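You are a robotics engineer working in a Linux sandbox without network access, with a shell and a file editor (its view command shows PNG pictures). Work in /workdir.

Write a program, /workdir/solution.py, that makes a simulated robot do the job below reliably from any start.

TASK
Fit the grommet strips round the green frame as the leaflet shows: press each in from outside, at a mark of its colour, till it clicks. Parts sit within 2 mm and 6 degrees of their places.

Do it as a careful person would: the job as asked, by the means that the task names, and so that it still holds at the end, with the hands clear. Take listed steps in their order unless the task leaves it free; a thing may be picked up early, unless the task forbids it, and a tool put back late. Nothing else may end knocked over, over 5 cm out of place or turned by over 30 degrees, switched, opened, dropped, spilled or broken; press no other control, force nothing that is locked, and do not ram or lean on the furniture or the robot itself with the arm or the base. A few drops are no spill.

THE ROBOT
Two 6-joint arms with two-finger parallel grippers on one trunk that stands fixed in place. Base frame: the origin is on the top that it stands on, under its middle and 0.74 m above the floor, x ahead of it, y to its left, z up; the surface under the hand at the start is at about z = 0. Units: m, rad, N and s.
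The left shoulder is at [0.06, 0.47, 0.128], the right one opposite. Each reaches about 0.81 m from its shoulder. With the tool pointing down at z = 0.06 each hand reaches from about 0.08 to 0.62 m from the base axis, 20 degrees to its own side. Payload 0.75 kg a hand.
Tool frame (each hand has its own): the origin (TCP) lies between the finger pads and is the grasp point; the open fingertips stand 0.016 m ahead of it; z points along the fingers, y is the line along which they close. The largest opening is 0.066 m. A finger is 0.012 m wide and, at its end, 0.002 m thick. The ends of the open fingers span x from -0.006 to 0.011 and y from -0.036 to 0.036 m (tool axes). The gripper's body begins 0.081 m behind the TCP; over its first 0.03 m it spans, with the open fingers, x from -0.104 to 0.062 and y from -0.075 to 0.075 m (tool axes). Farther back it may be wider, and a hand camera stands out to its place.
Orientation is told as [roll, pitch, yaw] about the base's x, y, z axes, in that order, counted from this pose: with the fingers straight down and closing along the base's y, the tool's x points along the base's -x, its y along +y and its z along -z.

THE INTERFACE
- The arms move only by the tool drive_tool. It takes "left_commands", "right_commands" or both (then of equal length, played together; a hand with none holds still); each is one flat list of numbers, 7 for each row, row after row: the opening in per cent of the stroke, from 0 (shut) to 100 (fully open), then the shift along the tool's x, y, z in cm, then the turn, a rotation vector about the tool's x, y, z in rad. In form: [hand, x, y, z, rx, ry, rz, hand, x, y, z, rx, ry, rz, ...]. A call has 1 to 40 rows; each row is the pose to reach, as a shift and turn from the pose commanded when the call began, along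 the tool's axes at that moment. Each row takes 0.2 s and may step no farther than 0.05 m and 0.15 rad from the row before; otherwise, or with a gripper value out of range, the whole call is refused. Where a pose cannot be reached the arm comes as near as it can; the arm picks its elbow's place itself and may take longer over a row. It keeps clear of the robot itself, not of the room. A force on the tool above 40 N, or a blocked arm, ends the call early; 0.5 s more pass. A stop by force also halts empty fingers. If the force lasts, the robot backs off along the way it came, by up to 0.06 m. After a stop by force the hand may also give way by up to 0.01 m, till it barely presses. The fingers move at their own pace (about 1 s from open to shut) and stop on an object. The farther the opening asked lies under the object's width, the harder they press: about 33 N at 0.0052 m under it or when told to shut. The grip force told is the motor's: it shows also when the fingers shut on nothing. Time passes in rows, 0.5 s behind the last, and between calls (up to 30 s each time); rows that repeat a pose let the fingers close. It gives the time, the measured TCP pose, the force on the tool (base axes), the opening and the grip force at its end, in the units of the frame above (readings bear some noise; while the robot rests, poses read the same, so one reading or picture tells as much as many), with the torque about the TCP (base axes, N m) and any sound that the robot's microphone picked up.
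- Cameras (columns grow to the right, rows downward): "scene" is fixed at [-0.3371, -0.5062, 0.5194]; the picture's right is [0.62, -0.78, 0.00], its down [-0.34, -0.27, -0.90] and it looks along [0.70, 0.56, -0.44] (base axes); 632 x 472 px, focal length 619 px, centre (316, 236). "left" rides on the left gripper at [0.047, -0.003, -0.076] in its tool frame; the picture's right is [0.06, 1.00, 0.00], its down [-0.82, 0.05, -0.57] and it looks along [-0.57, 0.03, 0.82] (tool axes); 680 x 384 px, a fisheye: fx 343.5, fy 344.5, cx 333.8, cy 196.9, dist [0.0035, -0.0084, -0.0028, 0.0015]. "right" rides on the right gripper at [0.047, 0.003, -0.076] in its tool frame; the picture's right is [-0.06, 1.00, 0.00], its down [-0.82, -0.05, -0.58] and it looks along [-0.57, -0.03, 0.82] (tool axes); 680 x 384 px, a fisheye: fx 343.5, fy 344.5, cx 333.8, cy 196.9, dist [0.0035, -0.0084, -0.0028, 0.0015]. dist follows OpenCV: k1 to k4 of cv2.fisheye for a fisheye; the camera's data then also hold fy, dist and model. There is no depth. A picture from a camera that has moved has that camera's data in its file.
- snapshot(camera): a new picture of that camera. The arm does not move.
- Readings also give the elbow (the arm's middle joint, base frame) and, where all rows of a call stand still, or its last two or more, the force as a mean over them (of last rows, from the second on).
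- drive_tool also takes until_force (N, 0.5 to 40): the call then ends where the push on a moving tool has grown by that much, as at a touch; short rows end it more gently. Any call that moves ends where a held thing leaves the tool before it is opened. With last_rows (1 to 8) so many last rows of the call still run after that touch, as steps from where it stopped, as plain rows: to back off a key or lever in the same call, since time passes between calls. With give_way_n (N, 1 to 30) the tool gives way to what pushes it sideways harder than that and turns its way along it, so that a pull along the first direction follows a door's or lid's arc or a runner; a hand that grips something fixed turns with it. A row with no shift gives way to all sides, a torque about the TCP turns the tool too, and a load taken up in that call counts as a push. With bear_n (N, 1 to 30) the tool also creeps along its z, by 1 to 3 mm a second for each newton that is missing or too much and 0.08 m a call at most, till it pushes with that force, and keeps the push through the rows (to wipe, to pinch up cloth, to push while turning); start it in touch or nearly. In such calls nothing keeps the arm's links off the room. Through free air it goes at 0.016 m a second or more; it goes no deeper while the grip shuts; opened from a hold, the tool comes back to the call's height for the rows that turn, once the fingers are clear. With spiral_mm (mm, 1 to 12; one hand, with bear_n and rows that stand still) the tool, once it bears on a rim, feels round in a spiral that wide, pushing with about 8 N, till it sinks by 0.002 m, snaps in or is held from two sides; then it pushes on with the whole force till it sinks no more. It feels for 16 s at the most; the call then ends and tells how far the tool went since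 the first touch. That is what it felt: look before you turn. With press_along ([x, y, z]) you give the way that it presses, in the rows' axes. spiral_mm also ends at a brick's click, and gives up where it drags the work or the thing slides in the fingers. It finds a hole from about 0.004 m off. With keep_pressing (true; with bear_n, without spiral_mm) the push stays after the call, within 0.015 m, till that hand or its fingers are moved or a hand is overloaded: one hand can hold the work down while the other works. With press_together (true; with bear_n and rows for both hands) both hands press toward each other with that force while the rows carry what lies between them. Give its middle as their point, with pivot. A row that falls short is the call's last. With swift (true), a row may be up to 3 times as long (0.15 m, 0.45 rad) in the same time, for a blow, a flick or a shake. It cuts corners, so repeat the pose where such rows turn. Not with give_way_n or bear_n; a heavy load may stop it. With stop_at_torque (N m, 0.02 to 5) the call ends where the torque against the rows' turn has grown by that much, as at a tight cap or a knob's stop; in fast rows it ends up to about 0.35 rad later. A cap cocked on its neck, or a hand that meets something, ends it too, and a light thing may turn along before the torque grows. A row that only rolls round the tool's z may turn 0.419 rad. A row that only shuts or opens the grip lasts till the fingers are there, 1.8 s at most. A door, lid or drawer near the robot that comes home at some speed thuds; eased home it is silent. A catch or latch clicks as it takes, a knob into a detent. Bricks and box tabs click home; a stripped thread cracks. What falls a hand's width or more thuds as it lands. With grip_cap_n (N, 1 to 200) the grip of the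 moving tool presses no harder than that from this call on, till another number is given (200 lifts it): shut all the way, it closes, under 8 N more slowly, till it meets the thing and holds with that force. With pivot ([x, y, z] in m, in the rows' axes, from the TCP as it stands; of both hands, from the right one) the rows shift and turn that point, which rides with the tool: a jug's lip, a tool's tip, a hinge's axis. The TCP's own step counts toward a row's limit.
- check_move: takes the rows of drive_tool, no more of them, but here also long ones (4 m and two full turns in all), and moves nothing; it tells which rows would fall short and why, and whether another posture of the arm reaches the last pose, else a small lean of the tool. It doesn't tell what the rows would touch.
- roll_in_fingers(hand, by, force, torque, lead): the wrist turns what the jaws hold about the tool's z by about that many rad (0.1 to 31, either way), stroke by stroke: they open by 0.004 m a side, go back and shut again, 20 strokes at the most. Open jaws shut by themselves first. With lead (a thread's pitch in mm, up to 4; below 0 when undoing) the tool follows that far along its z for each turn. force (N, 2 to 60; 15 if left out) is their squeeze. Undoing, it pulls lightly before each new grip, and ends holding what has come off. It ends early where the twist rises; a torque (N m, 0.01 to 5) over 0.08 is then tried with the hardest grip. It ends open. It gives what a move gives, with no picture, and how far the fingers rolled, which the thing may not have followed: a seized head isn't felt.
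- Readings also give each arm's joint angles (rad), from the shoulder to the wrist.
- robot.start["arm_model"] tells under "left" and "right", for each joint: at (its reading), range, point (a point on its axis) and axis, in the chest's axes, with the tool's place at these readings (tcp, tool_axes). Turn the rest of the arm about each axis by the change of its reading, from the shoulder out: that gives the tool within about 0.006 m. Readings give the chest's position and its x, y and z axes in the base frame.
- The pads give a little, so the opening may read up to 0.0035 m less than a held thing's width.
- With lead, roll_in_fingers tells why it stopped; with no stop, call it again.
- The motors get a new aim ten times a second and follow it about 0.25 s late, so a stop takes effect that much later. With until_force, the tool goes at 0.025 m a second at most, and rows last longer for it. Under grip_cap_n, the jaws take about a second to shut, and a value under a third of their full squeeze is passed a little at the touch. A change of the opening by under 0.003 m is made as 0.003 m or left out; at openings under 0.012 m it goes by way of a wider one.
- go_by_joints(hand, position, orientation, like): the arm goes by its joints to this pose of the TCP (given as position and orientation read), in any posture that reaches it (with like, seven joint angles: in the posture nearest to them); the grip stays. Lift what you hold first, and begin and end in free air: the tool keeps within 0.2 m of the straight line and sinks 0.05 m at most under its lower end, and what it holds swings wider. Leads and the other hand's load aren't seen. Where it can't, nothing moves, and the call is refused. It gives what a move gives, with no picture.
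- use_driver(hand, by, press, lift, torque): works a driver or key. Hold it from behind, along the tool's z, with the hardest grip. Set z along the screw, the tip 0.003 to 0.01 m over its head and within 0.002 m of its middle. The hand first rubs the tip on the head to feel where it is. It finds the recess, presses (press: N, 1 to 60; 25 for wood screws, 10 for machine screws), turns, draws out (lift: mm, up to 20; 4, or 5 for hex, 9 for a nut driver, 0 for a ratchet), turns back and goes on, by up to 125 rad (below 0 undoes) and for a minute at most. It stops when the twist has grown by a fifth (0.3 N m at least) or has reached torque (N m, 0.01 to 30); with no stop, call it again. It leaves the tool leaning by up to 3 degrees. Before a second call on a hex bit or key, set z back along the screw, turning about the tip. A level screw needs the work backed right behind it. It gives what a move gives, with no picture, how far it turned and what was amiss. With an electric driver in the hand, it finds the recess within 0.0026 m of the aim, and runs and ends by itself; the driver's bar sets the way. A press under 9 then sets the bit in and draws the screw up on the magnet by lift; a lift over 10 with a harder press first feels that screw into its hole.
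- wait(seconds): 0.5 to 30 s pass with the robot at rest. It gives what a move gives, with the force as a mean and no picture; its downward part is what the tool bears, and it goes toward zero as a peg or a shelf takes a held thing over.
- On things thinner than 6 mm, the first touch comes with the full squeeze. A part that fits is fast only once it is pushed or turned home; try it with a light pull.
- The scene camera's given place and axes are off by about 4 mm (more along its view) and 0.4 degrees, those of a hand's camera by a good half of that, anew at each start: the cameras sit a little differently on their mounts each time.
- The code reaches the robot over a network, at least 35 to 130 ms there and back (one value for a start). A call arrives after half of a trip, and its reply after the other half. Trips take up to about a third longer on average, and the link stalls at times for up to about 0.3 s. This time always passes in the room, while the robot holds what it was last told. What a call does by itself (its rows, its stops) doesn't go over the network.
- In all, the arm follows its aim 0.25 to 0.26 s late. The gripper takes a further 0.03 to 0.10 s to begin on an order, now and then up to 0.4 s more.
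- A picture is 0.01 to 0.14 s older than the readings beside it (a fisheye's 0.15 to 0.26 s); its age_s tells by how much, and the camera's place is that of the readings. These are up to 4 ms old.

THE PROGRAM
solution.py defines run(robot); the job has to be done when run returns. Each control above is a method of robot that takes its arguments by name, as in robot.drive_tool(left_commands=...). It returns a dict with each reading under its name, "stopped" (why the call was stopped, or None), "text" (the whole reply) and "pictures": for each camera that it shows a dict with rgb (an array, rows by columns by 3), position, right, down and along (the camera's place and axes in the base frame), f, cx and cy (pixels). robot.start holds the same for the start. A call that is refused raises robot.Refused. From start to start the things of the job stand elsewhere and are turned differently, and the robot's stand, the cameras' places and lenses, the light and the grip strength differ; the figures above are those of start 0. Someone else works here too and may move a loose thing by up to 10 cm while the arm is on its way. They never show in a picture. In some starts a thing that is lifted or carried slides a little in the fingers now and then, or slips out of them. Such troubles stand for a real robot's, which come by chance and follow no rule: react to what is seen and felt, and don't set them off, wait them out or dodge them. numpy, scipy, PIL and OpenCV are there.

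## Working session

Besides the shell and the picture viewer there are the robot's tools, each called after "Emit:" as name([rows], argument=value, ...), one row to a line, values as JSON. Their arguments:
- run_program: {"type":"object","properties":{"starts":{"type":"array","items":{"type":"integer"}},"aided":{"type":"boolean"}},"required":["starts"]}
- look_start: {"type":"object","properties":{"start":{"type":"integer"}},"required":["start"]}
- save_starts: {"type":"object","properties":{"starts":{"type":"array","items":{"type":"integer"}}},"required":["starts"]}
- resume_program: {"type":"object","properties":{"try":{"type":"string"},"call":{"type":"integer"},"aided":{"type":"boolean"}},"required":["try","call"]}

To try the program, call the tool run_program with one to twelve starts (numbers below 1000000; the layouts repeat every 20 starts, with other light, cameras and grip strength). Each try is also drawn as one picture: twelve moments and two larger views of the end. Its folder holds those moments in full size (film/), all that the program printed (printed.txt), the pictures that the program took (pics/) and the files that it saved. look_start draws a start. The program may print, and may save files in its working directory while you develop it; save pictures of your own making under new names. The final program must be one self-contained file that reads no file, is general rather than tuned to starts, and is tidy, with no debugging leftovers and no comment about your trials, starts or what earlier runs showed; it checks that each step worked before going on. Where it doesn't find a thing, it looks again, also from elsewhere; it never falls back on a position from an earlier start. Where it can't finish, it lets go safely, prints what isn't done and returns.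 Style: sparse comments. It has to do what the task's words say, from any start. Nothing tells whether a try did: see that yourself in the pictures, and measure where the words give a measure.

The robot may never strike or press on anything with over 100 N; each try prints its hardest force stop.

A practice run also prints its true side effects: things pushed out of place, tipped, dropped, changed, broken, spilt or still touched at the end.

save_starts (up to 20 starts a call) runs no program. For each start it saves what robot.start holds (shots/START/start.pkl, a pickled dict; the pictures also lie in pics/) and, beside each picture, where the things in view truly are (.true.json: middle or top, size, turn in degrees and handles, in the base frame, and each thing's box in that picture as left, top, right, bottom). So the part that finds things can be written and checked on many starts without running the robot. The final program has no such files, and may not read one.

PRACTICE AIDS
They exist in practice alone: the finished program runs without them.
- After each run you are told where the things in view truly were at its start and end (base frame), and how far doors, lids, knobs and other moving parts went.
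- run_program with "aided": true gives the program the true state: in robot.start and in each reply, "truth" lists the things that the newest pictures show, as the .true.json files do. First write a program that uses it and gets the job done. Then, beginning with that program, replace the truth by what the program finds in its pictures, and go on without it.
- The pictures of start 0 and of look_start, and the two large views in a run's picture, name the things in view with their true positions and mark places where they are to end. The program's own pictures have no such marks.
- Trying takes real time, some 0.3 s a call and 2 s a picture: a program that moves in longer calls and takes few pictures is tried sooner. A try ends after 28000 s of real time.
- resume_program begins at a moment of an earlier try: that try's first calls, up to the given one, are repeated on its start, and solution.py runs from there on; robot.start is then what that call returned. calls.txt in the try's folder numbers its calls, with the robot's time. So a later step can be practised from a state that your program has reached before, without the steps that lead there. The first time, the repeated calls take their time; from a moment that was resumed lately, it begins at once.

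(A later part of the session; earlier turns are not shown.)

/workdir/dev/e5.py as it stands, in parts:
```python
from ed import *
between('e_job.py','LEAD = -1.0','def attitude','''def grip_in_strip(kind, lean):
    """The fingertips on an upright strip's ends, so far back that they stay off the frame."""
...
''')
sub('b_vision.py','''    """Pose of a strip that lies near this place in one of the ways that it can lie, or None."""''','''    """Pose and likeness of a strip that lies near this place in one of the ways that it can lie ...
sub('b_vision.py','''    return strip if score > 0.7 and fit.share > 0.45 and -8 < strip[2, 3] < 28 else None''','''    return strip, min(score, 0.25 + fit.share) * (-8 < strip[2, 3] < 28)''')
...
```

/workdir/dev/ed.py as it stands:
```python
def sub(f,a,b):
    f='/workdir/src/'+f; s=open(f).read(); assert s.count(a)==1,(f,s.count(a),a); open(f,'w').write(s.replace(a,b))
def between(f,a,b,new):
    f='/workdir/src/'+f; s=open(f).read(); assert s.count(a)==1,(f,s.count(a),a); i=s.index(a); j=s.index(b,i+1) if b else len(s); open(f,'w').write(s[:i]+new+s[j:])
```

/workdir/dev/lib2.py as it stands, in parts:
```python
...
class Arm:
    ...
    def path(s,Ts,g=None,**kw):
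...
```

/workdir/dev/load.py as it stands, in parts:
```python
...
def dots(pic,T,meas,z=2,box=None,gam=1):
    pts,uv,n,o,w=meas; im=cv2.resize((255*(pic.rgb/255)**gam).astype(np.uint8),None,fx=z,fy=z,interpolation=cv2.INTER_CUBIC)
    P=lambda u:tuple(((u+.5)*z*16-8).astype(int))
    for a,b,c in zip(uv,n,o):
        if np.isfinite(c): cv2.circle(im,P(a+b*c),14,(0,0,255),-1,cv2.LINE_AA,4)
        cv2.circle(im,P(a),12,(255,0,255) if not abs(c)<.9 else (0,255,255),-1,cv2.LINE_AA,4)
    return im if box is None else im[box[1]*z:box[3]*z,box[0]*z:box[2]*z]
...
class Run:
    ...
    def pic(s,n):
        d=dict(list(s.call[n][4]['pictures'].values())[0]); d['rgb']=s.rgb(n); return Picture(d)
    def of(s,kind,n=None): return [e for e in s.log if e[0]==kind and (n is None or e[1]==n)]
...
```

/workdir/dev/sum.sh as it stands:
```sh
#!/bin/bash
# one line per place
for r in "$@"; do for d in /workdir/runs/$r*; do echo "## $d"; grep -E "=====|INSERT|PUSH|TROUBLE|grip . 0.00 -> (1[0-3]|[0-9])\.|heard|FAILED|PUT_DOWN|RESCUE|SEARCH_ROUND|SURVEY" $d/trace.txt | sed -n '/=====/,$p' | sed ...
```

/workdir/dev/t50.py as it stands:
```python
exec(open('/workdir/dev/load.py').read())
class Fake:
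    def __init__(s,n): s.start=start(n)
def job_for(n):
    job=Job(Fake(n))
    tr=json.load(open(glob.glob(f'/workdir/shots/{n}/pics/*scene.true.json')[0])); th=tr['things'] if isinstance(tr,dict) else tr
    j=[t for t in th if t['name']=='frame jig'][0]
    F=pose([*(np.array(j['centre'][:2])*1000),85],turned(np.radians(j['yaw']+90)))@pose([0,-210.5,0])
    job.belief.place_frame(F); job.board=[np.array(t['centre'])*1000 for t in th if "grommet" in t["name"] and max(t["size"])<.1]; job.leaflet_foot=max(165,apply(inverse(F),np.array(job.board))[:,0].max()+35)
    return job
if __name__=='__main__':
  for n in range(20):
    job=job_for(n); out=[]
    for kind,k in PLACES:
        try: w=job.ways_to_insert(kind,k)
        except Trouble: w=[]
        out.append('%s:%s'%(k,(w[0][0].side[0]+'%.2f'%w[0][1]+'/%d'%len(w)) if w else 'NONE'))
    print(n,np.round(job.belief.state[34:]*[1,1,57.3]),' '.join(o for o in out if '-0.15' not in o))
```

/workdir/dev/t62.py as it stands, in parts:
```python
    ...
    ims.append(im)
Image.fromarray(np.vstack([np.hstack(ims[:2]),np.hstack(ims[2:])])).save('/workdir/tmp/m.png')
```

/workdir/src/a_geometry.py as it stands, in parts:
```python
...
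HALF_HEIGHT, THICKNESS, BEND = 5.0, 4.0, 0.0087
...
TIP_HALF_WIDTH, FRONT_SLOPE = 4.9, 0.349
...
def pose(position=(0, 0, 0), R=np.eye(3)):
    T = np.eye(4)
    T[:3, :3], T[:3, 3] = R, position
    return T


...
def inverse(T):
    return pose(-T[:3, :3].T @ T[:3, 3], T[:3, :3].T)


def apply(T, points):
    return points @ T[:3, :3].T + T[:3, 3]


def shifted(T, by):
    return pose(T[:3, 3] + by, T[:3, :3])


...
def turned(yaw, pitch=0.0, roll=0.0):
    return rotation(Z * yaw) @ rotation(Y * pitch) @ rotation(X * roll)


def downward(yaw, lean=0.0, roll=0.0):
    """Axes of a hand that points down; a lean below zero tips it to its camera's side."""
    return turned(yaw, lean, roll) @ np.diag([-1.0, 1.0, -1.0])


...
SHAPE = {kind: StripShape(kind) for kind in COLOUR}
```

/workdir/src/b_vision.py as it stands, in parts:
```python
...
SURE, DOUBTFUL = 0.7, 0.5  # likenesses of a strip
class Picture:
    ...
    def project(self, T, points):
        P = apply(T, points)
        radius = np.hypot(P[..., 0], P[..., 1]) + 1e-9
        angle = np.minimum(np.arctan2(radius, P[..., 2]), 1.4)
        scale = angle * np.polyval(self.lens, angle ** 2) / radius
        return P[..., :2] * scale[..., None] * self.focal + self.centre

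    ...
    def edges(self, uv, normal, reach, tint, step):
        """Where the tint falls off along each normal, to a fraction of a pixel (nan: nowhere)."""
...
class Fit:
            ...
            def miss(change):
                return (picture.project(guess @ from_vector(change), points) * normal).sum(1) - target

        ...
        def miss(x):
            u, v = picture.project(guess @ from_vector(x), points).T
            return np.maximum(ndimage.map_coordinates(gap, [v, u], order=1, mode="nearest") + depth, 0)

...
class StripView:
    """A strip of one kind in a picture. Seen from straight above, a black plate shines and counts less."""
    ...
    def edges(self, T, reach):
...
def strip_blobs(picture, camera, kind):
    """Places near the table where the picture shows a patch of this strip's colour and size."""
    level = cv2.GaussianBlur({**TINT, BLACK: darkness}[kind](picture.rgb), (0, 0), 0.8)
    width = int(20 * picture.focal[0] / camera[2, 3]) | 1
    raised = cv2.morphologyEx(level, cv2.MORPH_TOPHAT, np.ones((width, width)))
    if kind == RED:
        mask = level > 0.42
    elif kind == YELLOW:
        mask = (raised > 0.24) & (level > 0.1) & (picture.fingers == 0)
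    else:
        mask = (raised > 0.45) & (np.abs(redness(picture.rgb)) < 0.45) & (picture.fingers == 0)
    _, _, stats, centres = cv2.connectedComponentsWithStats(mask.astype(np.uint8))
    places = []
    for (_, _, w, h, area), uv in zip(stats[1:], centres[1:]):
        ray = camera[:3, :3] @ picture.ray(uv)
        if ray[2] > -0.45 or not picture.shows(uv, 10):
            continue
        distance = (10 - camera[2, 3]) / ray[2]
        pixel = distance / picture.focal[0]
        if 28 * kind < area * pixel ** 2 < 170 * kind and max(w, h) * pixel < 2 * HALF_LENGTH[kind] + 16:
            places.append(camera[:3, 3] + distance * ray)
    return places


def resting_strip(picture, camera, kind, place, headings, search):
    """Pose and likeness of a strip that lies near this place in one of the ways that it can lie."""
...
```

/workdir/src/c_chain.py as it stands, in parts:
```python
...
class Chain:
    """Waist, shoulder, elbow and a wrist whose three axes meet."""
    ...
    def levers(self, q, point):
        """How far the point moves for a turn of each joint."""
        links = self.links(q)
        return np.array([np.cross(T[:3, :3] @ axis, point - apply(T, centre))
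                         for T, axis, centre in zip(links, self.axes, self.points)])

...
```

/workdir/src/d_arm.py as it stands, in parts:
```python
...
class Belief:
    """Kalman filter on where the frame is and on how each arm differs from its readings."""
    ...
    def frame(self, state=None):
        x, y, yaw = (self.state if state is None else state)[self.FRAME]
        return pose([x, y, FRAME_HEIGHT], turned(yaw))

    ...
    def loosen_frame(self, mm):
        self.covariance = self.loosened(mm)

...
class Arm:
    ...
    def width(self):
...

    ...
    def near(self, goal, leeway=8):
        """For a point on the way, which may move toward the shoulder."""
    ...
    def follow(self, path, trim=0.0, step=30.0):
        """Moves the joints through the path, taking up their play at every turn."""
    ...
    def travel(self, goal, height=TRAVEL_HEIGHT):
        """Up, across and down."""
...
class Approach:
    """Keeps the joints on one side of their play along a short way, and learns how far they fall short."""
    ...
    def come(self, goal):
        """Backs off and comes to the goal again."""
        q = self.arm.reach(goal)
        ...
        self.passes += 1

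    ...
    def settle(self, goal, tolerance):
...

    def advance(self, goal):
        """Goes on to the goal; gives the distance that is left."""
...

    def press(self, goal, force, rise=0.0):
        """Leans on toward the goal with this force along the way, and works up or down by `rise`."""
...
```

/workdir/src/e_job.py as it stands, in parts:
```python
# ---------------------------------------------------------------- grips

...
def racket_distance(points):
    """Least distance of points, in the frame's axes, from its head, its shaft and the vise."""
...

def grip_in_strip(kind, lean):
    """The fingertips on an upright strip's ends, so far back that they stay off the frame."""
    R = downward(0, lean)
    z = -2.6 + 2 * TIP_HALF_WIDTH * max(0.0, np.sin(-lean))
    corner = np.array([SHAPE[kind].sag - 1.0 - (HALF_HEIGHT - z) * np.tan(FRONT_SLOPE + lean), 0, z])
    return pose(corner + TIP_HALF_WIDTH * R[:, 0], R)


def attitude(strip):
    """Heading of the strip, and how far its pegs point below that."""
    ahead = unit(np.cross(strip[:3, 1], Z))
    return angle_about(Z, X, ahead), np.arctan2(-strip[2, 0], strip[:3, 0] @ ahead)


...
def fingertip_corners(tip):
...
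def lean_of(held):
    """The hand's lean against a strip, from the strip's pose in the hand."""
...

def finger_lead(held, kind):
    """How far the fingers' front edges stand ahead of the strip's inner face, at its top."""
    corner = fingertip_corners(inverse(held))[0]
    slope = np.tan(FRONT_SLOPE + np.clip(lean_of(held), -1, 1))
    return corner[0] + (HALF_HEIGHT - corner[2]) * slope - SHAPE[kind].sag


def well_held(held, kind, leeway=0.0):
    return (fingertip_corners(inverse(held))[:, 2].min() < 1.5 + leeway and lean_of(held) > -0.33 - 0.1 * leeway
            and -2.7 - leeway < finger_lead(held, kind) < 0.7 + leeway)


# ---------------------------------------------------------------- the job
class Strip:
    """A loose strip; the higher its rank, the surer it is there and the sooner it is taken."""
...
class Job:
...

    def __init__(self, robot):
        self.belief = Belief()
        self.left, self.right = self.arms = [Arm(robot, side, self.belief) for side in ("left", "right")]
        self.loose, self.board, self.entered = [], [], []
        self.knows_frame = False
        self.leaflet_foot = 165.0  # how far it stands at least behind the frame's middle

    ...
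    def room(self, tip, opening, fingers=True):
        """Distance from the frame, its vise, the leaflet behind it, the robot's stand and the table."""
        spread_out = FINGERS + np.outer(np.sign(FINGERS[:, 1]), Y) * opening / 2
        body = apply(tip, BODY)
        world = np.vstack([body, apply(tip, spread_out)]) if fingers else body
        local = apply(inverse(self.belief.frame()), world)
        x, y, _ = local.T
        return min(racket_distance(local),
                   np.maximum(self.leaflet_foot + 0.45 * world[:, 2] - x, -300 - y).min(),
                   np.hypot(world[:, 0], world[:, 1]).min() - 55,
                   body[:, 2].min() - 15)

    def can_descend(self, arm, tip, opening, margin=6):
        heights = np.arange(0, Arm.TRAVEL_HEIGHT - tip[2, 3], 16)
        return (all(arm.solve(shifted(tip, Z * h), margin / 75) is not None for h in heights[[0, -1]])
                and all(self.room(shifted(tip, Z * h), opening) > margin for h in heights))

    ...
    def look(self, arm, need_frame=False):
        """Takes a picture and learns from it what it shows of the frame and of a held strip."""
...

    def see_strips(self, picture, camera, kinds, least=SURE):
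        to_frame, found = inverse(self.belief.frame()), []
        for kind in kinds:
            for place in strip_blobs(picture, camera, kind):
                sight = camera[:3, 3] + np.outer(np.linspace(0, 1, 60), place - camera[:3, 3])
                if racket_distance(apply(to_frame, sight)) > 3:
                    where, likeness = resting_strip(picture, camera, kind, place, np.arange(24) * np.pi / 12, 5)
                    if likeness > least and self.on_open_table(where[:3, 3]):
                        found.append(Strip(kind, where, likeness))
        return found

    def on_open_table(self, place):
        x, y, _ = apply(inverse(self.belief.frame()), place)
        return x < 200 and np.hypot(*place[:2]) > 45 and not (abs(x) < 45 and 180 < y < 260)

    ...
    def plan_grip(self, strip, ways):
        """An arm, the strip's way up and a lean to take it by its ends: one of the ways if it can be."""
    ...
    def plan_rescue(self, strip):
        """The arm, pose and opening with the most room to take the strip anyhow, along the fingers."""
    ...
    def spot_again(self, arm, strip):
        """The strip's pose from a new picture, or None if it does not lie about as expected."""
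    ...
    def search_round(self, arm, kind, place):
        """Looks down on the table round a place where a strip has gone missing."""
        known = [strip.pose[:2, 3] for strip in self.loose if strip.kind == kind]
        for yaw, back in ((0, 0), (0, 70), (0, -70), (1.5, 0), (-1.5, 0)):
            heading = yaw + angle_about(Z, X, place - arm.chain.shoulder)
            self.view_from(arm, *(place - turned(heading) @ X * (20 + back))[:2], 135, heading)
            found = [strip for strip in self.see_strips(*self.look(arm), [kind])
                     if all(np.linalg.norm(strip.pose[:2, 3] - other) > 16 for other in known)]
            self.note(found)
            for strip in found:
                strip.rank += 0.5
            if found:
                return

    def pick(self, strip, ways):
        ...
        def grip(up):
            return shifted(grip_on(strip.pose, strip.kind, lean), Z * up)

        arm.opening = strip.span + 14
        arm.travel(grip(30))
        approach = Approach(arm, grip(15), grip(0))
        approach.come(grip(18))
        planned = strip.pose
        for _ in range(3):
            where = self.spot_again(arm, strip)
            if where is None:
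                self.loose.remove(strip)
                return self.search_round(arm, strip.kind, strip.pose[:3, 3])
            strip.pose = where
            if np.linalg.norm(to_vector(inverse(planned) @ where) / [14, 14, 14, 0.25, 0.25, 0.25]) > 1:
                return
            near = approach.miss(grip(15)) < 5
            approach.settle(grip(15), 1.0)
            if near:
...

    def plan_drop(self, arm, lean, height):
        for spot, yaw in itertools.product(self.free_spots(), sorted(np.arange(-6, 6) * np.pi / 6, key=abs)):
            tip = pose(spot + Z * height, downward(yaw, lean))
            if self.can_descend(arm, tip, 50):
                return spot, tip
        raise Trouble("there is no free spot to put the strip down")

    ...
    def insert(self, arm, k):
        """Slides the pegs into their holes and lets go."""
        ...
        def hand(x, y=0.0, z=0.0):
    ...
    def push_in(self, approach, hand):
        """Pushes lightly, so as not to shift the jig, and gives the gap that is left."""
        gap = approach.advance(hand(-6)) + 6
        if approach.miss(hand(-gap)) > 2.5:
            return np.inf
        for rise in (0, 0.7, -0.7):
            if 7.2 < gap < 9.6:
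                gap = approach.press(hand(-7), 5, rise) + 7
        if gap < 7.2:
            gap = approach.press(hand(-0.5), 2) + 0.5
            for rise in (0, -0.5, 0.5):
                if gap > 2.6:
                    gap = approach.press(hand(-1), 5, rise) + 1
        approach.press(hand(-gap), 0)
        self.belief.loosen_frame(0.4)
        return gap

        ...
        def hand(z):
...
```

```bash
cd /workdir; cat dev/ed.py; cat > /tmp/p.py <<'E'
import sys; sys.path.insert(0,'/workdir/dev')
from ed import *
between('e_job.py','def grip_in_strip','def attitude','''def grip_in_strip(kind, lean):
    """The fingertips on an upright strip's ends, so far back that they stay off the frame."""
    R = downward(0, lean)
    z = -2.6 + 2 * TIP_HALF_WIDTH * max(0.0, np.sin(-lean))
    at_top = SHAPE[kind].sag - 1.0 + 4.5 * max(0.0, lean + 0.15)
    corner = np.array([at_top - (HALF_HEIGHT - z) * np.tan(FRONT_SLOPE + lean), 0, z])
    return pose(corner + TIP_HALF_WIDTH * R[:, 0], R)


''')
between('e_job.py','def finger_lead','# ------','''def finger_lead(held, kind):
    """How far the fingers' front edges stand ahead of their best place on the strip."""
    lean = np.clip(lean_of(held), -1, 1)
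    return (inverse(held) - grip_in_strip(kind, lean))[:3, 3] @ turned(0, FRONT_SLOPE + lean) @ X


def well_held(held, kind, leeway=0.0):
    return (fingertip_corners(inverse(held))[:, 2].min() < 1.5 + leeway and lean_of(held) > -0.33 - 0.1 * leeway
            and abs(finger_lead(held, kind)) < 1.7 + leeway)


''')
between('e_job.py','        x, y, _ = local.T\n        return min(racket_distance(local),','    def can_descend','''        (x, y, _), height = local.T, world[:, 2]
        if ((np.abs(x) < 65) & (np.abs(y - 95) < 188) & (height < 9)).any():
            return -1.0
        return min(racket_distance(local), body[:, 2].min() - 15,
                   np.maximum(self.leaflet_foot + 0.45 * height - x, -300 - y).min(),
                   (np.hypot(*world.T[:2]) - np.interp(height, (90, 105), (48, 24))).min())

''')
sub('e_job.py',"Distance from the frame, its vise, the leaflet behind it, the robot's stand and the table.","Distance from the frame and its jig, the table, the leaflet and the robot's stand.")
between('e_job.py','        gap = approach.advance(hand(-6)) + 6','        self.belief.loosen_frame(0.4)','''        gap = approach.advance(hand(-6)) + 6
        for depth, force, rise, narrowest, widest in self.PUSHES:
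            if narrowest < gap < widest and approach.miss(hand(-gap)) < 2.5:
                gap = approach.press(hand(-depth), force, rise) + depth
        approach.press(hand(-gap), 0)
''')
sub('e_job.py','''        self.belief.loosen_frame(0.4)
        return gap''','''        self.belief.loosen_frame(0.4)
        return gap if approach.miss(hand(-gap)) < 2.5 else np.inf''')
sub('e_job.py','''    def __init__(self, robot):
        self.belief = Belief()''','''    # Depth aimed at, force and rise of each push, and the range of gaps at which it is made.
    PUSHES = ([(7, 5, rise, 7.2, 9.6) for rise in (0, 0.7, -0.7)] + [(0.5, 2, 0, -9, 7.2)]
              + [(1, 5, rise, 2.6, 7.2) for rise in (0, -0.5, 0.5)])

    def __init__(self, robot):
        self.belief = Belief()''')
E
python3 /tmp/p.py
cat > dev/t63.py <<'E'
__name__='x'; exec(open('/workdir/dev/t50.py').read())
rng=np.random.default_rng(0)
for n in map(int,sys.argv[1:]):
    job=job_for(n); F=job.belief.frame(); print('layout',n,F[:2,3]); t0=time.time()
    ways=[(job.right,-.15),(job.left,-.15)]
    for x in range(530,30,-25):
        row=''
        for y in range(330,-420,-25):
            l=apply(inverse(F),np.array([x,y,0.]))
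            if not job.on_open_table(np.array([x,y,0.])) or l[0]>job.leaflet_foot+5 and l[1]>-300: row+=' '; continue
            z=12*(abs(l[0])<62 and -90<l[1]<280)
            s=Strip(3,pose([x,y,z+5],turned(rng.uniform(-3.14,3.14))),2)
            if job.plan_grip(s,ways): row+='.'
            else:
                try: job.plan_rescue(s); row+='r'
                except Trouble: row+='#'
        print('%4d'%x,row)
    print(time.time()-t0)
E
(python3 dev/t63.py 19 > tmp/a.txt &  python3 dev/t63.py 6 > tmp/b.txt; wait); paste tmp/a.txt tmp/b.txt
```

```text
def sub(f,a,b):
    f='/workdir/src/'+f; s=open(f).read(); assert s.count(a)==1,(f,s.count(a),a); open(f,'w').write(s.replace(a,b))
def between(f,a,b,new):
    f='/workdir/src/'+f; s=open(f).read(); assert s.count(a)==1,(f,s.count(a),a); i=s.index(a); j=s.index(b,i+1) if b else len(s); open(f,'w').write(s[:i]+new+s[j:])
layout 19 [290.   48.5]	layout 6 [341.65  36.3 ]
 530                               	 530 ####                          
 505                               	 505 r.rr#rrr########         r... 
 480                         r.r...	 480 .r..rrrrrr#######rrrrrr#rr....
 455 ####################rr#..r....	 455 r.rrr.rr.#r######.r...........
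 430 .rrrrrrrrr#r###rrrrr.rr.......	 430 rr#######r#rrrr#r.............
 405 .rrrr.rr###rr##rr.r...........	 405 rr  ####.rr.####rrr...........
 380 ..rrrrrrrrrrrrrr.r............	 380 ##   ##rrrr..rrrrrr...........
 355 r##############r.r........r...	 355 ##   #rrrr......rr............
 330 #    ##rrr..r.r#rr............	 330 ##   ##rrr....rrrrr...........
 305 #    ##rrr....r#rrr...........	 305 r.##r#rrrr....rrrrr...........
 280 #    r#rr.....r#.r............	 280 r..rrrr#####r..rr.............
 255 #    #rrrrr..rr#rr.........r..	 255 ..r.r.r.rrrrrrrrrr............
 230 r.rrrrr.rrrrrrrrrrr...........	 230 .....r...rrrrrrrr....r........
 205 .r...rrrrrrr.rrr....r....r....	 205 ........r.rrrrrr..............
 180 ....rrrr.rrrrrrr..............	 180 ...............r......r......r
 155 .........rrr.r.r..............	 155 ..............................
 130 ...........rrrr...............	 130 ..............................
 105 ......r.....rrr...............	 105 .r..........r.................
  80 ...........rrrrr..............	  80 ..............................
  55 ............r#rrr.............	  55 ............rrrr..............
60.57734966278076	64.0391685962677
```

```bash
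cd /workdir; cat > /tmp/p.py <<'E'
import sys; sys.path.insert(0,'/workdir/dev')
from ed import *
between('e_job.py','    def see_strips(','    def on_open_table','''    def see_strips(self, picture, camera, kinds, least=SURE):
        found = []
        for kind in kinds:
            for place in strip_blobs(picture, camera, kind):
                if self.in_sight(camera[:3, 3], place):
                    where, likeness = resting_strip(picture, camera, kind, place, np.arange(24) * np.pi / 12, 5)
                    if likeness > least and self.on_open_table(where[:3, 3]):
                        found.append(Strip(kind, where, likeness))
        return found

    def in_sight(self, eye, place, margin=3):
        return racket_distance(apply(inverse(self.belief.frame()), np.linspace(eye, place, 60))) > margin

''')
sub('e_job.py','''            found = [strip for strip in self.see_strips(*self.look(arm), [kind])
                     if all(np.linalg.norm(strip.pose[:2, 3] - other) > 16 for other in known)]
''','''            found = [strip for strip in self.see_strips(*self.look(arm), [kind])
                     if np.linalg.norm(strip.pose[:2, 3] - place[:2]) < 150
                     and all(np.linalg.norm(strip.pose[:2, 3] - other) > 16 for other in known)]
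''')
between('e_job.py','        where = self.spot_again(arm, strip)\n        moved =','    def plan_drop','''        where, place = self.spot_again(arm, strip), strip.pose[:3, 3]
        moved = np.zeros(3) if where is None else where[:3, 3] - place
        eye = (arm.tip() @ inverse(arm.tip_in_camera))[:3, 3]
        gone = where is None and strip.rank > SURE and self.in_sight(eye, place, 10)
        if not gone and np.linalg.norm(moved) < 14:
            tip = shifted(tip, moved)
            approach.settle(tip @ pose(-Z * 18), 1.5)
            approach.advance(tip)
            arm.grip(0)
        arm.follow([arm.near(tip @ pose(-Z * back)) for back in (20, 35, 50, 70)], step=12.0)
        if 1.5 < arm.width() < opening - 4:
            place, tip = self.plan_drop(arm, np.arcsin(tip[2, 0]), tip[2, 3] - floor - moved[2])
            arm.travel(shifted(tip, Z * 25))
            approach = Approach(arm, shifted(tip, Z * 12), tip)
            approach.come(shifted(tip, Z * 16))
            approach.advance(tip)
        arm.grip(opening)
        self.search_round(arm, strip.kind, place)

''')
sub('b_vision.py','ray[2] > -0.45','ray[2] > -0.55')
E
python3 /tmp/p.py; cat dev/mk.sh; dev/mk.sh ""
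```

```text
#!/bin/bash
# mk.sh [extra python]  -> dev build;  mk.sh final -> clean build
cd /workdir/src
if [ "$1" = final ]; then cat [a-y]_*.py > ../solution.py; else ( cat [a-z]_*.py; echo "$1" ) > ../solution.py; fi
python3 -m py_compile ../solution.py; rm -rf ../__pycache__
```

Emit:
run_program(starts=[6,11], aided=true)

```text
start 6: the program ran to its end; ended at 2485 s after 1042 calls; force stops 0; side effects: none; picture: runs/036_start6/film.png
truly, at the start (base frame, m): frame jig middle [0.36, 0.246, 0.049], turned -95.0 degrees; short grommet strip middle [0.255, -0.364, 0.013], turned -89.0 degrees; short grommet strip middle [0.254, -0.302, 0.013], turned -89.0 degrees; medium grommet strip middle [0.313, -0.363, 0.013], turned -89.0 degrees; medium grommet strip middle [0.312, -0.301, 0.013], turned -89.0 degrees; long grommet strip middle [0.37, -0.351, 0.013], turned -89.0 degrees; long grommet strip middle [0.369, -0.269, 0.013], turned -89.0 degrees; long grommet strip middle [0.367, -0.187, 0.013], turned -89.0 degrees; long grommet strip middle [0.415, -0.35, 0.013], turned -89.0 degrees; long grommet strip middle [0.414, -0.268, 0.013], turned -89.0 degrees; long grommet strip middle [0.412, -0.186, 0.013], turned -89.0 degrees; medium grommet strip middle [0.311, -0.239, 0.013], turned -89.0 degrees; medium grommet strip middle [0.31, -0.177, 0.013], turned -89.0 degrees; short grommet strip middle [0.253, -0.24, 0.013], turned -89.0 degrees; short grommet strip middle [0.252, -0.178, 0.013], turned -89.0 degrees; grommet strip board middle [0.321, -0.27, 0.006], turned -89.0 degrees
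truly, at the end (base frame, m): frame jig middle [0.36, 0.246, 0.049], turned -95.0 degrees; short grommet strip middle [0.282, 0.136, 0.085], turned -142.0 degrees; short grommet strip middle [0.315, 0.153, 0.085], turned -164.0 degrees; medium grommet strip middle [0.254, 0.103, 0.085], turned -119.0 degrees; medium grommet strip middle [0.239, 0.059, 0.085], turned -99.0 degrees; long grommet strip middle [0.494, -0.039, 0.005], turned 55.0 degrees; long grommet strip middle [0.305, -0.078, 0.085], turned -20.0 degrees; long grommet strip middle [0.361, -0.083, 0.085], turned 10.0 degrees; long grommet strip middle [0.127, -0.058, 0.005], turned 123.0 degrees; long grommet strip middle [0.411, -0.057, 0.085], turned 43.0 degrees; long grommet strip middle [0.441, -0.01, 0.085], turned 71.0 degrees; medium grommet strip middle [0.449, 0.041, 0.085], turned 90.0 degrees; medium grommet strip middle [0.441, 0.088, 0.085], turned 110.0 degrees; short grommet strip middle [0.389, 0.147, 0.085], turned 155.0 degrees; grommet strip board middle [0.321, -0.27, 0.006], turned -89.0 degrees; grommet leaflet middle [0.616, 0.02, 0.133], turned -89.0 degrees
The black strip for hole 23: the strip has fallen out of its holes.
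The black strip for hole 23: the strip lies where no hand can take it.
The black strip for hole 23: the strip could not be taken in a good grip.
The black strip for hole 23: the strip has slid in the fingers.
The black strip for hole 23: the strip could not be taken in a good grip.
The black strip for hole 23: the strip could not be taken in a good grip.
The black strip for hole -29: the strip lies where no hand can take it.
The black strip for hole -29: the strip lies where no hand can take it.
The black strip for hole -29: the strip lies where no hand can take it.
The black strip for hole -29: the strip lies where no hand can take it.
The black strip for hole -29: the strip lies where no hand can take it.
The black strip for hole -29: the strip lies where no hand can take it.
The black strip for hole -29: the strip lies where no hand can take it.
The black strip for hole -29: the strip lies where no hand can take it.
The black strip for hole -23: the strip lies where no hand can take it.
The black strip for hole -23: the strip lies where no hand can take it.
The black strip for hole -23: the strip lies where no hand can take it.
The black strip for hole -23: the strip lies where no hand can take it.
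The black strip for hole -23: the strip lies where no hand can take it.
The black strip for hole -23: the strip lies where no hand can take it.
The black strip for hole -23: the strip lies where no hand can take it.
The black strip for hole -23: the strip lies where no hand can take it.
Not done: the black strip at hole -29.
Not done: the black strip at hole -23.
calls 1042 sim 2484.7 real 1098 cpu 62 done 12 troubles 22

start 11: the program ran to its end; ended at 2887 s after 1074 calls; force stops 0; side effects: none; picture: runs/036_start11/film.png
truly, at the start (base frame, m): frame jig middle [0.34, 0.259, 0.049], turned -90.0 degrees; short grommet strip middle [0.255, -0.363, 0.013], turned -92.0 degrees; short grommet strip middle [0.258, -0.301, 0.013], turned -92.0 degrees; medium grommet strip middle [0.313, -0.365, 0.013], turned -92.0 degrees; medium grommet strip middle [0.316, -0.303, 0.013], turned -92.0 degrees; long grommet strip middle [0.371, -0.357, 0.013], turned -92.0 degrees; long grommet strip middle [0.374, -0.275, 0.013], turned -92.0 degrees; long grommet strip middle [0.378, -0.193, 0.013], turned -92.0 degrees; long grommet strip middle [0.416, -0.359, 0.013], turned -92.0 degrees; long grommet strip middle [0.419, -0.277, 0.013], turned -92.0 degrees; long grommet strip middle [0.423, -0.195, 0.013], turned -92.0 degrees; medium grommet strip middle [0.319, -0.242, 0.013], turned -92.0 degrees; medium grommet strip middle [0.321, -0.18, 0.013], turned -92.0 degrees; short grommet strip middle [0.26, -0.239, 0.013], turned -92.0 degrees; short grommet strip middle [0.263, -0.177, 0.013], turned -92.0 degrees; grommet strip board middle [0.326, -0.273, 0.006], turned -92.0 degrees
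truly, at the end (base frame, m): frame jig middle [0.34, 0.259, 0.049], turned -90.0 degrees; short grommet strip middle [0.302, 0.162, 0.085], turned -160.0 degrees; short grommet strip middle [0.27, 0.142, 0.085], turned -137.0 degrees; medium grommet strip middle [0.246, 0.107, 0.085], turned -115.0 degrees; long grommet strip middle [0.311, -0.069, 0.085], turned -15.0 degrees; long grommet strip middle [0.374, -0.275, 0.013], turned -92.0 degrees; long grommet strip middle [0.367, -0.069, 0.085], turned 15.0 degrees; long grommet strip middle [0.415, -0.04, 0.085], turned 48.0 degrees; long grommet strip middle [0.238, 0.01, 0.085], turned -76.0 degrees; long grommet strip middle [0.264, -0.04, 0.085], turned -48.0 degrees; medium grommet strip middle [0.234, 0.062, 0.085], turned -95.0 degrees; short grommet strip middle [0.377, 0.162, 0.085], turned 159.0 degrees; grommet strip board middle [0.326, -0.273, 0.006], turned -92.0 degrees; grommet leaflet middle [0.608, -0.037, 0.133], turned -90.0 degrees
The black strip for hole 23: the frame is not seen where it was.
The black strip for hole 23: the strip could not be taken in a good grip.
The black strip for hole 23: the strip could not be taken in a good grip.
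The black strip for hole 23: the strip could not be taken in a good grip.
The black strip for hole 23: the strip could not be taken in a good grip.
The black strip for hole 23: the strip could not be taken in a good grip.
The black strip for hole 23: the strip could not be taken in a good grip.
The black strip for hole 23: the strip could not be taken in a good grip.
Not done: the black strip at hole 23.
calls 1074 sim 2886.6 real 1252 cpu 66 done 13 troubles 8
```

```bash
cd /workdir; W=200 dev/sum.sh 036; awk '/===== black 23/,/===== black 29/' runs/036_start6/trace.txt | awk '$1<110' | grep -v ' frame . True\| ways' | sed 's/  */ /g' | cut -c1-150 | tail -n +14 | head -75
```

```text
## /workdir/runs/036_start11

22 50 black 23 v l [the frame is not seen where it was] v SR SR SR SR SR SR SR SR [the strip could not be taken in a good g] SR SR SR SR SR SR SR SR [the strip could not be taken in a good g] SR SR SR
417 1444 black 29 v r P2.53 *snap w12.60
467 1561 black 35 r P2.42 *snap w12.30
498 1624 black -35 r P2.17 *snap w12.30
534 1703 black -29 r P1.88 *snap w12.30
562 1767 black -23 r P10.46 P9.07 P2.69 *snap w12.30
614 1873 yellow 17.50 v l P1.66 @0.16 *snap w11.70
661 1983 yellow 12.50 v l P2.56 *snap w11.40
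711 2101 yellow -17.50 r P2.50 *snap w11.40
742 2174 yellow -12.50 v l P1.97 *snap w11.40
792 2278 red 8 v SR v l P10.47 P10.34 P10.55 P2.74 *snap w11.10
892 2497 red 4 v l P11.23 P11.68 @-0.12 P3.23 *snap w11.10
957 2641 red -8 v l P10.81 P10.91 P2.63 *snap w11.10
1019 2766 red -4 v l P2.80 *snap w11.10

## /workdir/runs/036_start6

24 58 black 23 v v l P1.63 @0.51 *thud w8.60 w8.60 SR [the strip has fallen out of its holes] RESCUE [the strip lies where no hand can take it] v v v [the strip could not be taken in a good g] v l Pin
449 1143 black 29 r P1.55 *snap w12.60
487 1230 black 35 r P1.26 *snap w12.60
520 1305 black -35 r P1.41 *snap w12.60
552 1379 black -29 SURVEY RESCUE [the strip lies where no hand can take it] SURVEY RESCUE [the strip lies where no hand can take it] SURVEY RESCUE [the strip lies where no hand can take it] SURVEY RES
601 1471 black -23 SURVEY RESCUE [the strip lies where no hand can take it] SURVEY RESCUE [the strip lies where no hand can take it] SURVEY RESCUE [the strip lies where no hand can take it] SURVEY RES
649 1560 yellow 17.50 v l P1.15 @0.32 *snap w11.80
703 1693 yellow 12.50 v l P1.31 @-0.03 *snap w11.50
752 1812 yellow -17.50 r P1.87 *snap w11.80
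789 1892 yellow -12.50 v l P9.27 P2.54 *snap w11.80
843 2010 red 8 v l P0.85 *snap w11.10
892 2129 red 4 v l P1.10 *snap w11.10
941 2250 red -8 v l P2.08 *snap w11.30
989 2360 red -4 v l P2.16 *snap w11.10

 35 84.3 held [-5.45 0.01 -1.66] lean -0.14 lead 0.20 d [-0.03 -0.03 0.04 -0.28 0.21 -0.15] 249.00 1.00
 36 86.8 come [ 3.59 -1.8 -3.59] trim [ 2 -11 5 19 -5 -12]
 37 88.7 advance [0.43 1.33 2.63] F [ 2.1 1.5 10.3]
 38 91.8 grip r 49.84 -> 50.00
 39 93.2 PICK
 39 93.2 plan_grip b[164 -70 5] 120/-0:2.00 ('left', 0.43)
 43 112.2 come [ 5.48 2.4 -4.97] trim [ 4 -9 -3 27 0 -11]
 44 112.2 spot [-1.66 4.38 5.79 -0.56 -0.13 0.47] 0.78
 45 116.1 come [-1.23 3.38 -8.09] trim [ 2 -16 -7 28 -2 -15]
 46 119.6 come [-0.76 0.64 -3.25] trim [ 2 -19 -6 26 -4 -15]
 47 122.9 come [ 0.61 0.04 -0.37] trim [ 3 -19 -6 26 -4 -15]
 48 122.9 spot [ 1.92 0.19 -2.05 0.66 0.43 0.17] 0.92
 49 126.0 come [-0.2 1.17 -0.26] trim [ 3 -19 -6 25 -5 -14]
 50 129.3 come [ 0.87 0.64 -0.52] trim [ 3 -19 -7 26 -5 -15]
 51 132.5 come [-0.62 0.3 -0.13] trim [ 3 -18 -8 24 -5 -13]
 52 134.2 advance [-1.08 -1.13 -0.03] F [-0.8 -0.5 3.8]
 52 134.2 landed [0.37 1.5 0.21]
 53 136.1 grip l 0.00 -> 34.90
 55 137.5 held [-11.38 -0.1 0.2 ] lean 0.46 lead -1.93 d [ 2.12 0.1 -0.7 0.06 -1.76 0.02] 225.00 0.77
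 55 137.5 PUT_DOWN
 55 137.5 relay [164. -70.] 120.00
 57 141.5 held [-11.24 -0.04 -0.84] lean 0.41 lead -1.66 d [-0.11 -0.02 0.44 0.04 3.04 0.19] 246.00 0.86
 58 144.5 come [ 4.71 5.46 -13.95] trim [ 2 -25 -1 27 -10 -19]
 59 146.1 advance [ 1.51 -3.01 5.45] F [ 1.1 -2.8 7.7]
 60 148.4 grip l 49.84 -> 49.80
 61 149.8 PICK
 61 149.8 plan_grip b[164 -70 5] 120/-0:2.00 ('left', 0.43)
 63 156.6 come [ 5.69 3.43 -6.44] trim [ 6 -11 -1 21 -6 -6]
 64 156.6 spot [-3.38 2.67 5.82 -0.93 23.2 1.75] 0.82
 64 156.6 PICK
 64 156.6 plan_grip b[163 -74 11] 122/23:2.00 ('right', -0.16)
 68 175.2 come [ 2.97 -1.34 -4.71] trim [ 0 -13 1 15 0 -9]
 69 175.2 spot [ 1.52 -4.51 -5.4 0.02 -23.03 2.52] 0.95
 69 175.2 PICK
 69 175.2 plan_grip b[168 -72 5] 124/0:2.00 ('left', 0.43)
 73 194.9 come [ 5.65 4.79 -11.83] trim [ 5 -18 -9 28 3 -14]
 74 194.9 spot [ 2.25 2.53 3.09 -0.13 0.14 -1.32] 0.28
 75 198.8 come [-0.88 -0.08 -0.71] trim [ 4 -21 -4 24 -3 -12]
 76 198.8 spot [ 2.64 0.15 0.3 0.33 -0.17 -0.59] 0.89
 77 202.2 come [-0.17 0.46 -0.17] trim [ 3 -21 -3 25 -6 -11]
 78 203.8 advance [-1.35 -0.32 0.55] F [ 0.7 -1. 3.3]
 78 203.8 landed [-0.18 1.32 -0.68]
 79 206.1 grip l 0.00 -> 34.90
 81 207.5 held [-9.55 -0.05 -1.41] lean 0.47 lead 0.58 d [ 1.46 0.08 -0.79 -0.09 -2.56 0.13] 228.00 0.77
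 81 207.5 INSERT left 23
 83 212.9 held [-9.84 -0.06 -0.12] lean 0.51 lead -0.11 d [ 0.28 0. -0.86 0.11 -2.53 -0. ] 312.00 0.86
 85 217.3 come [ -1.27 -3.6 -11.97] trim [ 2 -28 17 11 -18 3]
 86 219.6 come [0.18 0.28 0.92] trim [ 1 -23 9 12 -10 0]
 87 219.6 held [-9.86 -0.08 -0.12] lean 0.51 lead -0.13 d [ 0.02 0.02 -0.01 -0.04 0.05 -0.01] 324.00 0.89
 87 219.6 REL tips [-14.69 0.35 1.5 ] [ 0.27 0.54 -0.03] TRUE [-16.4 -0.2 2. ] yaw -0 tilt 84
 88 222.6 come [0.28 0.26 0.06] trim [ 1 -24 10 13 -12 1]
 89 222.6 held [-9.87 -0.06 -0.11] lean 0.51 lead -0.14 d [ 0.01 -0.01 -0.01 -0. -0.01 0.05] 321.00 0.88
 89 222.6 REL tips [-14.41 -0.02 0.71] [-0.28 -0.01 -0.14] TRUE [-15.2 -0.8 1. ] yaw -0 tilt 85
 90 224.1 advance [ 0.05 -0.6 -0.15] F [ 10.9 -15.3 -1.2]
 91 225.9 press 2 0 x -1.63 [ 0.19 -0.2 ] F [ 12.4 -14.3 -3.1]
 92 227.3 press 0 0 x -1.65 [ 0.27 -0.18] F [ 11.2 -16.5 -1.5]
 92 227.3 PUSH gap 1.63 lead -0.14 lean 0.51
 93 229.0 !! heard: thud
 93 229.0 grip l 43.84 -> 43.90
 94 231.5 PRESS_HOME
 94 231.5 pinch left [ 0. 0.48 -0.88] 1.15
 96 238.6 come [ 0.46 0.84 -12.23] trim [ -3 -30 30 17 -22 -11]
 97 238.6 STRIP TRUE [-61.1 9.9 -80. ] yaw -16 tilt 90
 98 241.2 come [ 0.45 0.12 -1.65] trim [ -4 -26 19 19 -12 -6]
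 99 242.9 advance [ 0.4 -0.39 6.63] F [ 10. -11.5 2.2]
 100 245.5 come [ 0.84 0.09 -4.01] trim [ -3 -28 27 18 -17 -6]
 101 248.2 come [-0.22 0.28 -1.79] trim [ -3 -28 24 18 -15 -5]
 102 250.8 come [-0.6 0.27 -1.69] trim [ -3 -26 19 17 -12 -3]
 103 253.5 come [-0.32 0.41 0.1 ] trim [ -3 -25 18 18 -12 -6]
 103 253.5 landed [ 0.2 -0.44 -0.23]
 104 255.6 grip l 0.00 -> 8.60
 105 257.4 grip l 32.00 -> 31.50
 107 261.3 come [ 0.57 0.62 -11.13] trim [ -5 -30 30 21 -24 -9]
 108 261.3 STRIP TRUE [-61.1 9.9 -80. ] yaw -16 tilt 90
 109 263.9 come [ 1.05 0.41 -0.39] trim [ -3 -31 31 18 -24 -8]
```

```bash
cd /workdir; awk '/===== black 23/,/===== black 29/' runs/036_start11/trace.txt | awk '$1<85' | grep -v ' frame . True\| ways' | sed 's/  */ /g' | cut -c1-150 | tail -n +14 | head -48; cat > dev/t64.py <<'E'
import sys; sys.path.insert(0,'/workdir/dev')
from load import *
ims=[]
for a in sys.argv[1:]:
    name,n=a.split(':'); r=Run(name); n=int(n); p=r.pic(n)
    e=(r.of('held',n) or r.of('spot',n))[0]
    if e[0]=='held': T=e[5]; v=StripView(p,e[3],held=True)
    else: T=inverse(e[6])@(e[5] if e[5] is not None else e[4]); v=StripView(p,e[3],shiny=True)
    c=p.project(T,np.array([3.,0,0])).astype(int); box=(c[0]-85,c[1]-50,c[0]+85,c[1]+50)
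    ims.append(np.vstack([dots(p,T,[np.zeros((0,2))]*5,z=3,box=box,gam=.6),dots(p,T,v.edges(T,2),z=3,box=box,gam=.6)]))
Image.fromarray(np.hstack(ims)).save('/workdir/tmp/m.png')
E
python3 dev/t64.py 036_start6:87 036_start6:64 036_start6:74
```

```text
 33 76.7 held [-5.89 0.11 -2.46] lean -0.15 lead -0.07 d [ 0.06 -0.02 -0.05 -0.01 -0.08 -0. ] 252.00 1.00
 34 79.2 come [ 2.44 -1.62 -3.38] trim [ 0 -10 4 18 -5 -9]
 35 81.0 advance [-0.38 1.01 3.49] F [ 0.4 1.4 10. ]
 36 82.9 grip r 49.84 -> 48.90
 37 84.4 PICK
 37 84.4 plan_grip b[164 -70 5] 120/-0:2.00 ('left', 0.36)
 41 102.8 come [ 1.6 2. -3.05] trim [ -2 -6 1 19 -8 -11]
 42 102.8 spot [-3.63 1.62 0.16 -0.12 0.39 0.26] 0.91
 43 106.5 come [ 0.1 0.3 -1.39] trim [ -2 -6 -2 18 -5 -12]
 44 106.5 spot [-0.24 0.12 0.09 -0.11 -0.04 -0.21] 0.68
 45 108.5 advance [-0.09 -0.49 0.62] F [ 0.8 -1.5 3.6]
 45 108.5 landed [ 0.58 0.32 -0.45]
 46 110.5 grip l 0.00 -> 34.80
 48 112.0 held [-9.52 -0.06 -1.29] lean 0.35 lead -0.68 d [ 0.26 0.04 0.65 -0.36 1.19 -0.18] 246.00 0.87
 48 112.0 INSERT left 23
 50 117.4 held [-9.52 -0.02 -0.81] lean 0.36 lead -0.85 d [-0.01 -0.02 -0.33 0.1 -0.87 0.14] 279.00 0.99
 52 122.0 come [ 0.57 0.36 -3.87] trim [-1 -8 3 0 -3 2]
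 53 124.9 come [-0.77 0.26 1. ] trim [ -1 -10 9 0 -6 5]
 54 124.9 held [-9.49 -0.04 -0.78] lean 0.37 lead -0.81 d [-0.03 0. 0. 0.09 -0.23 -0.1 ] 282.00 1.00
 54 124.9 REL tips [-14.57 1.21 1.24] [ 0.13 -0.18 -0.21] TRUE [-13.4 1.8 0. ] yaw -0 tilt 90
 55 128.0 come [-0.79 0.32 -1.11] trim [ -1 -11 10 0 -5 4]
 56 128.0 held [-9.5 -0.05 -0.77] lean 0.37 lead -0.81 d [ 0. 0. 0. 0.01 -0.06 -0.01] 282.00 1.00
 56 128.0 frame l False [-0.1 0.29 -0.1 0.01 0.01 -0.01] 36.00 0.67 m2 0
 56 128.0 TROUBLE look the frame is not seen where it was
 56 128.0 CLEAR_HANDS
 58 132.5 grip l 0.00 -> 34.80
 58 132.5 PUT_DOWN
 58 132.5 relay [182. -70.] 150.00
 60 137.9 held [-10.34 -0.1 1.88] lean 0.50 lead -2.05 d [ 1. 0.07 -1.24 0.2 -7.75 0.08] 264.00 0.73
 61 140.9 come [ 1.79 1.54 -4.28] trim [ 0 -8 -3 13 -1 -11]
 62 142.6 advance [ 0.93 -0.71 2.38] F [ 0.4 -1.7 3.6]
 63 144.4 grip l 49.84 -> 49.80
 64 145.9 FIND_FRAME
 67 155.7 PICK
 67 155.7 plan_grip b[182 -70 5] 150/-0:2.00 ('left', 0.36)
 70 169.0 come [ 1.96 0.71 -3.06] trim [ -1 -10 5 15 -7 -11]
 71 169.0 spot False 0.83
 71 169.0 SEARCH_ROUND
 73 176.6 strips 1 b[186 -71 6] 150/-0:0.87
 73 176.6 PICK
 73 176.6 plan_grip b[186 -71 6] 150/-0:1.37 ('left', 0.36)
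 75 187.1 come [ 2.82 1.51 -3.1 ] trim [ 2 -8 4 10 -7 -2]
 76 187.1 spot [ 0.83 1.86 1.59 0.27 23.11 -0.08] 0.26
 76 187.1 PICK
 76 187.1 plan_grip b[184 -72 8] 150/23:1.37 ('right', -0.15)
 80 206.7 come [ 3.79 -2.01 -2.61] trim [ 2 -11 3 17 -8 -6]
 81 206.7 spot [ 5.09 -4.47 -0.16 -0.06 -23.18 -0.11] 0.94
 81 206.7 PICK
```

View /workdir/tmp/m.png

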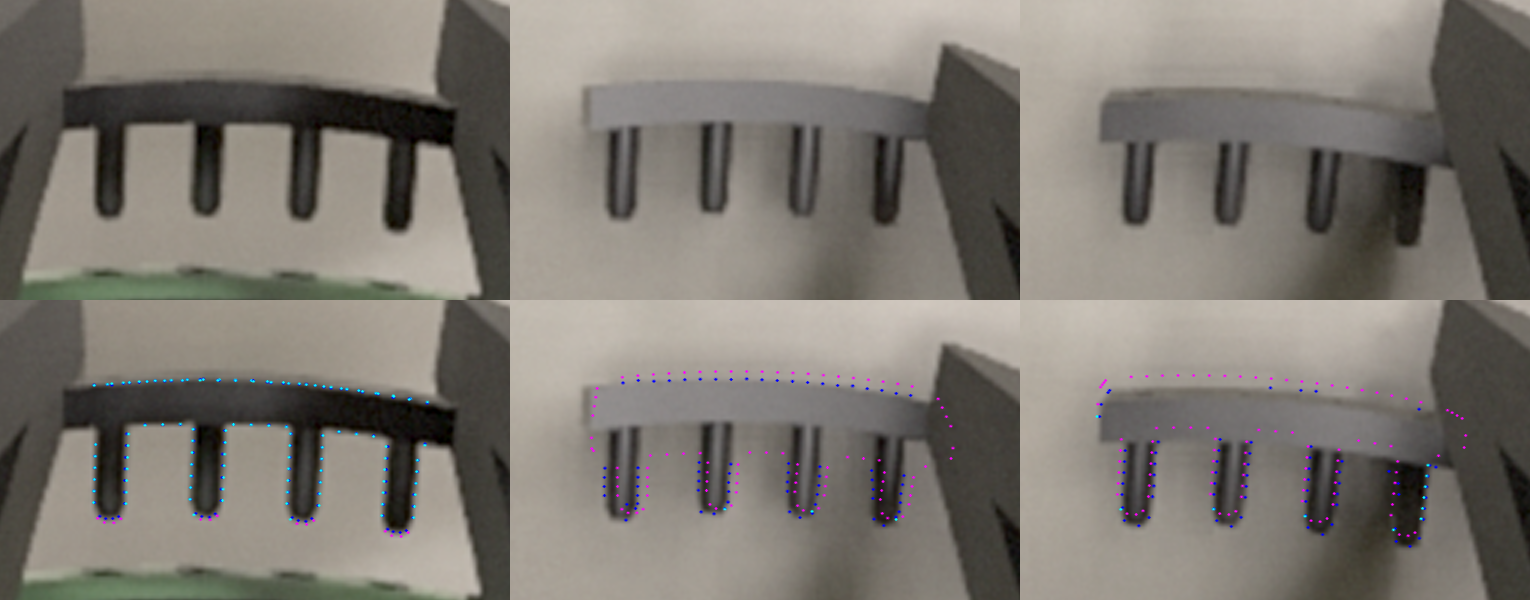

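```bash
cd /workdir; cat > dev/t65.py <<'E'
import sys; sys.path.insert(0,'/workdir/dev')
from load import *
def torques(ch,q):
    links=ch.links(q)
    c=[apply(links[1],(ch.shoulder+ch.elbow)/2),apply(links[2],(ch.elbow+ch.wrist)/2),apply(links[5]@ch.tool,-130*Z)]
    L=[ch.levers(q,p)[:,2] for p in c]
    L[0][2:]=0; L[1][3:]=0
    return -0.0098*(0.8*L[0]+0.7*L[1]+L[2])
for name in sys.argv[1:]:
    r=Run(name)
    for side in ('left','right'):
        ch=Chain(r.start,side); E=[e for e in r.of('come') if e[2]==side and e[8]>1]
        if len(E)<15: continue
        err=np.array([e[3]-e[4] for e in E])*1e3; S=np.array([e[5] for e in E]); Tq=np.array([torques(ch,e[4]) for e in E])
        out=''
        for j in range(5):
            A=np.c_[S[:,j],Tq[:,j]] if j else S[:,:1]
            if j==1: A=np.c_[S[:,j]*np.abs(Tq[:,j]),Tq[:,j]]
            c=np.linalg.lstsq(A,err[:,j],rcond=None)[0]; res=err[:,j]-A@c
            out+=' | %s %.1f'%(np.round(c,1),res.std())
        A=S[:,5:]; c=np.linalg.lstsq(A,err[:,5],rcond=None)[0]
        print(name,side[0],len(E),out.replace('  ',' '),'|',np.round(c,1),'%.1f'%(err[:,5]-A@c).std())
print(Tq.mean(0),Tq.std(0))
E
python3 dev/t65.py 033_start1 033_start6 034_start19 034_start4 034_start7 036_start6 036_start11
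```

```text
033_start1 l 60  | [6.5] 1.6 | [ 1.8 -0.7] 4.7 | [ 8.9 -0.3] 4.0 | [ 2.5 49.4] 6.1 | [ 2. -2.2] 3.7 | [6.3] 4.8
033_start1 r 119  | [7.1] 2.3 | [0.2 0.2] 5.4 | [2. 2.7] 4.4 | [-2.6 32.8] 7.6 | [  1.1 -112. ] 6.4 | [1.1] 4.6
033_start6 l 43  | [6.1] 1.6 | [ 1.8 -2.2] 4.1 | [ 8.7 -1.6] 8.1 | [ 1.7 74.9] 7.5 | [2.9 6.3] 4.4 | [1.8] 4.0
033_start6 r 189  | [6.6] 2.6 | [-0.1 -0.1] 5.1 | [6. 1.3] 6.4 | [-4.8 68.2] 7.0 | [ 8.7 -26.6] 7.7 | [-5.6] 6.4
034_start19 l 33  | [6.4] 2.2 | [ 1.8 -0.3] 5.6 | [ 8.7 -1.8] 4.7 | [-0.3 47.5] 5.8 | [0.8 9.9] 4.4 | [4.2] 5.6
034_start19 r 45  | [6.3] 2.6 | [ 2.6 -1.8] 6.3 | [ 6.9 -0.7] 5.5 | [-1.1 22.8] 8.2 | [ 5.3 -9.9] 5.0 | [3.2] 5.2
034_start4 l 88  | [8.1] 1.8 | [1.3 1. ] 7.3 | [ 9.5 -6.2] 7.9 | [-1.9 5.3] 6.8 | [-4.6 16.3] 6.5 | [-1.2] 5.9
034_start4 r 43  | [7.] 2.6 | [ 2.5 -1.5] 2.9 | [ 7.5 -1.7] 6.5 | [10.5 19.9] 13.2 | [ 0.5 23.9] 6.7 | [8.8] 9.1
034_start7 l 44  | [6.3] 2.2 | [1.9 0.1] 6.3 | [ 8.9 -2.4] 3.9 | [ 3.4 57.7] 6.9 | [ 1.6 24.1] 5.3 | [6.2] 8.2
034_start7 r 29  | [4.3] 2.2 | [ 2.2 -1.8] 3.2 | [8.9 0.8] 5.2 | [ 0.8 -8.7] 5.6 | [ 2.3 -8.1] 4.6 | [6.8] 4.5
036_start6 l 90  | [6.7] 2.0 | [ 1.8 -2.5] 3.7 | [ 7. -0.] 10.2 | [-13.3 -43.9] 9.0 | [ 3.1 -20.9] 6.2 | [0.3] 5.8
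036_start6 r 56  | [5.6] 2.0 | [-0. -0.] 5.9 | [2.8 2.5] 5.9 | [-0.9 -0.4] 7.1 | [5.2 6.6] 5.3 | [2.6] 4.0
036_start11 l 66  | [3.5] 2.2 | [ 1.8 -1.2] 6.0 | [12.  2.2] 6.5 | [1. 5.9] 4.9 | [ 7.1 -50.3] 7.1 | [3.7] 4.3
036_start11 r 59  | [7.2] 1.9 | [ 2.3 -1.9] 5.0 | [8.9 0.7] 8.0 | [ 3.9 46.6] 7.2 | [3.7 5. ] 5.5 | [2.6] 5.0
[ 0.    6.37  3.57  0.06  0.06 -0.  ] [0.   2.   0.37 0.09 0.1  0.  ]
```

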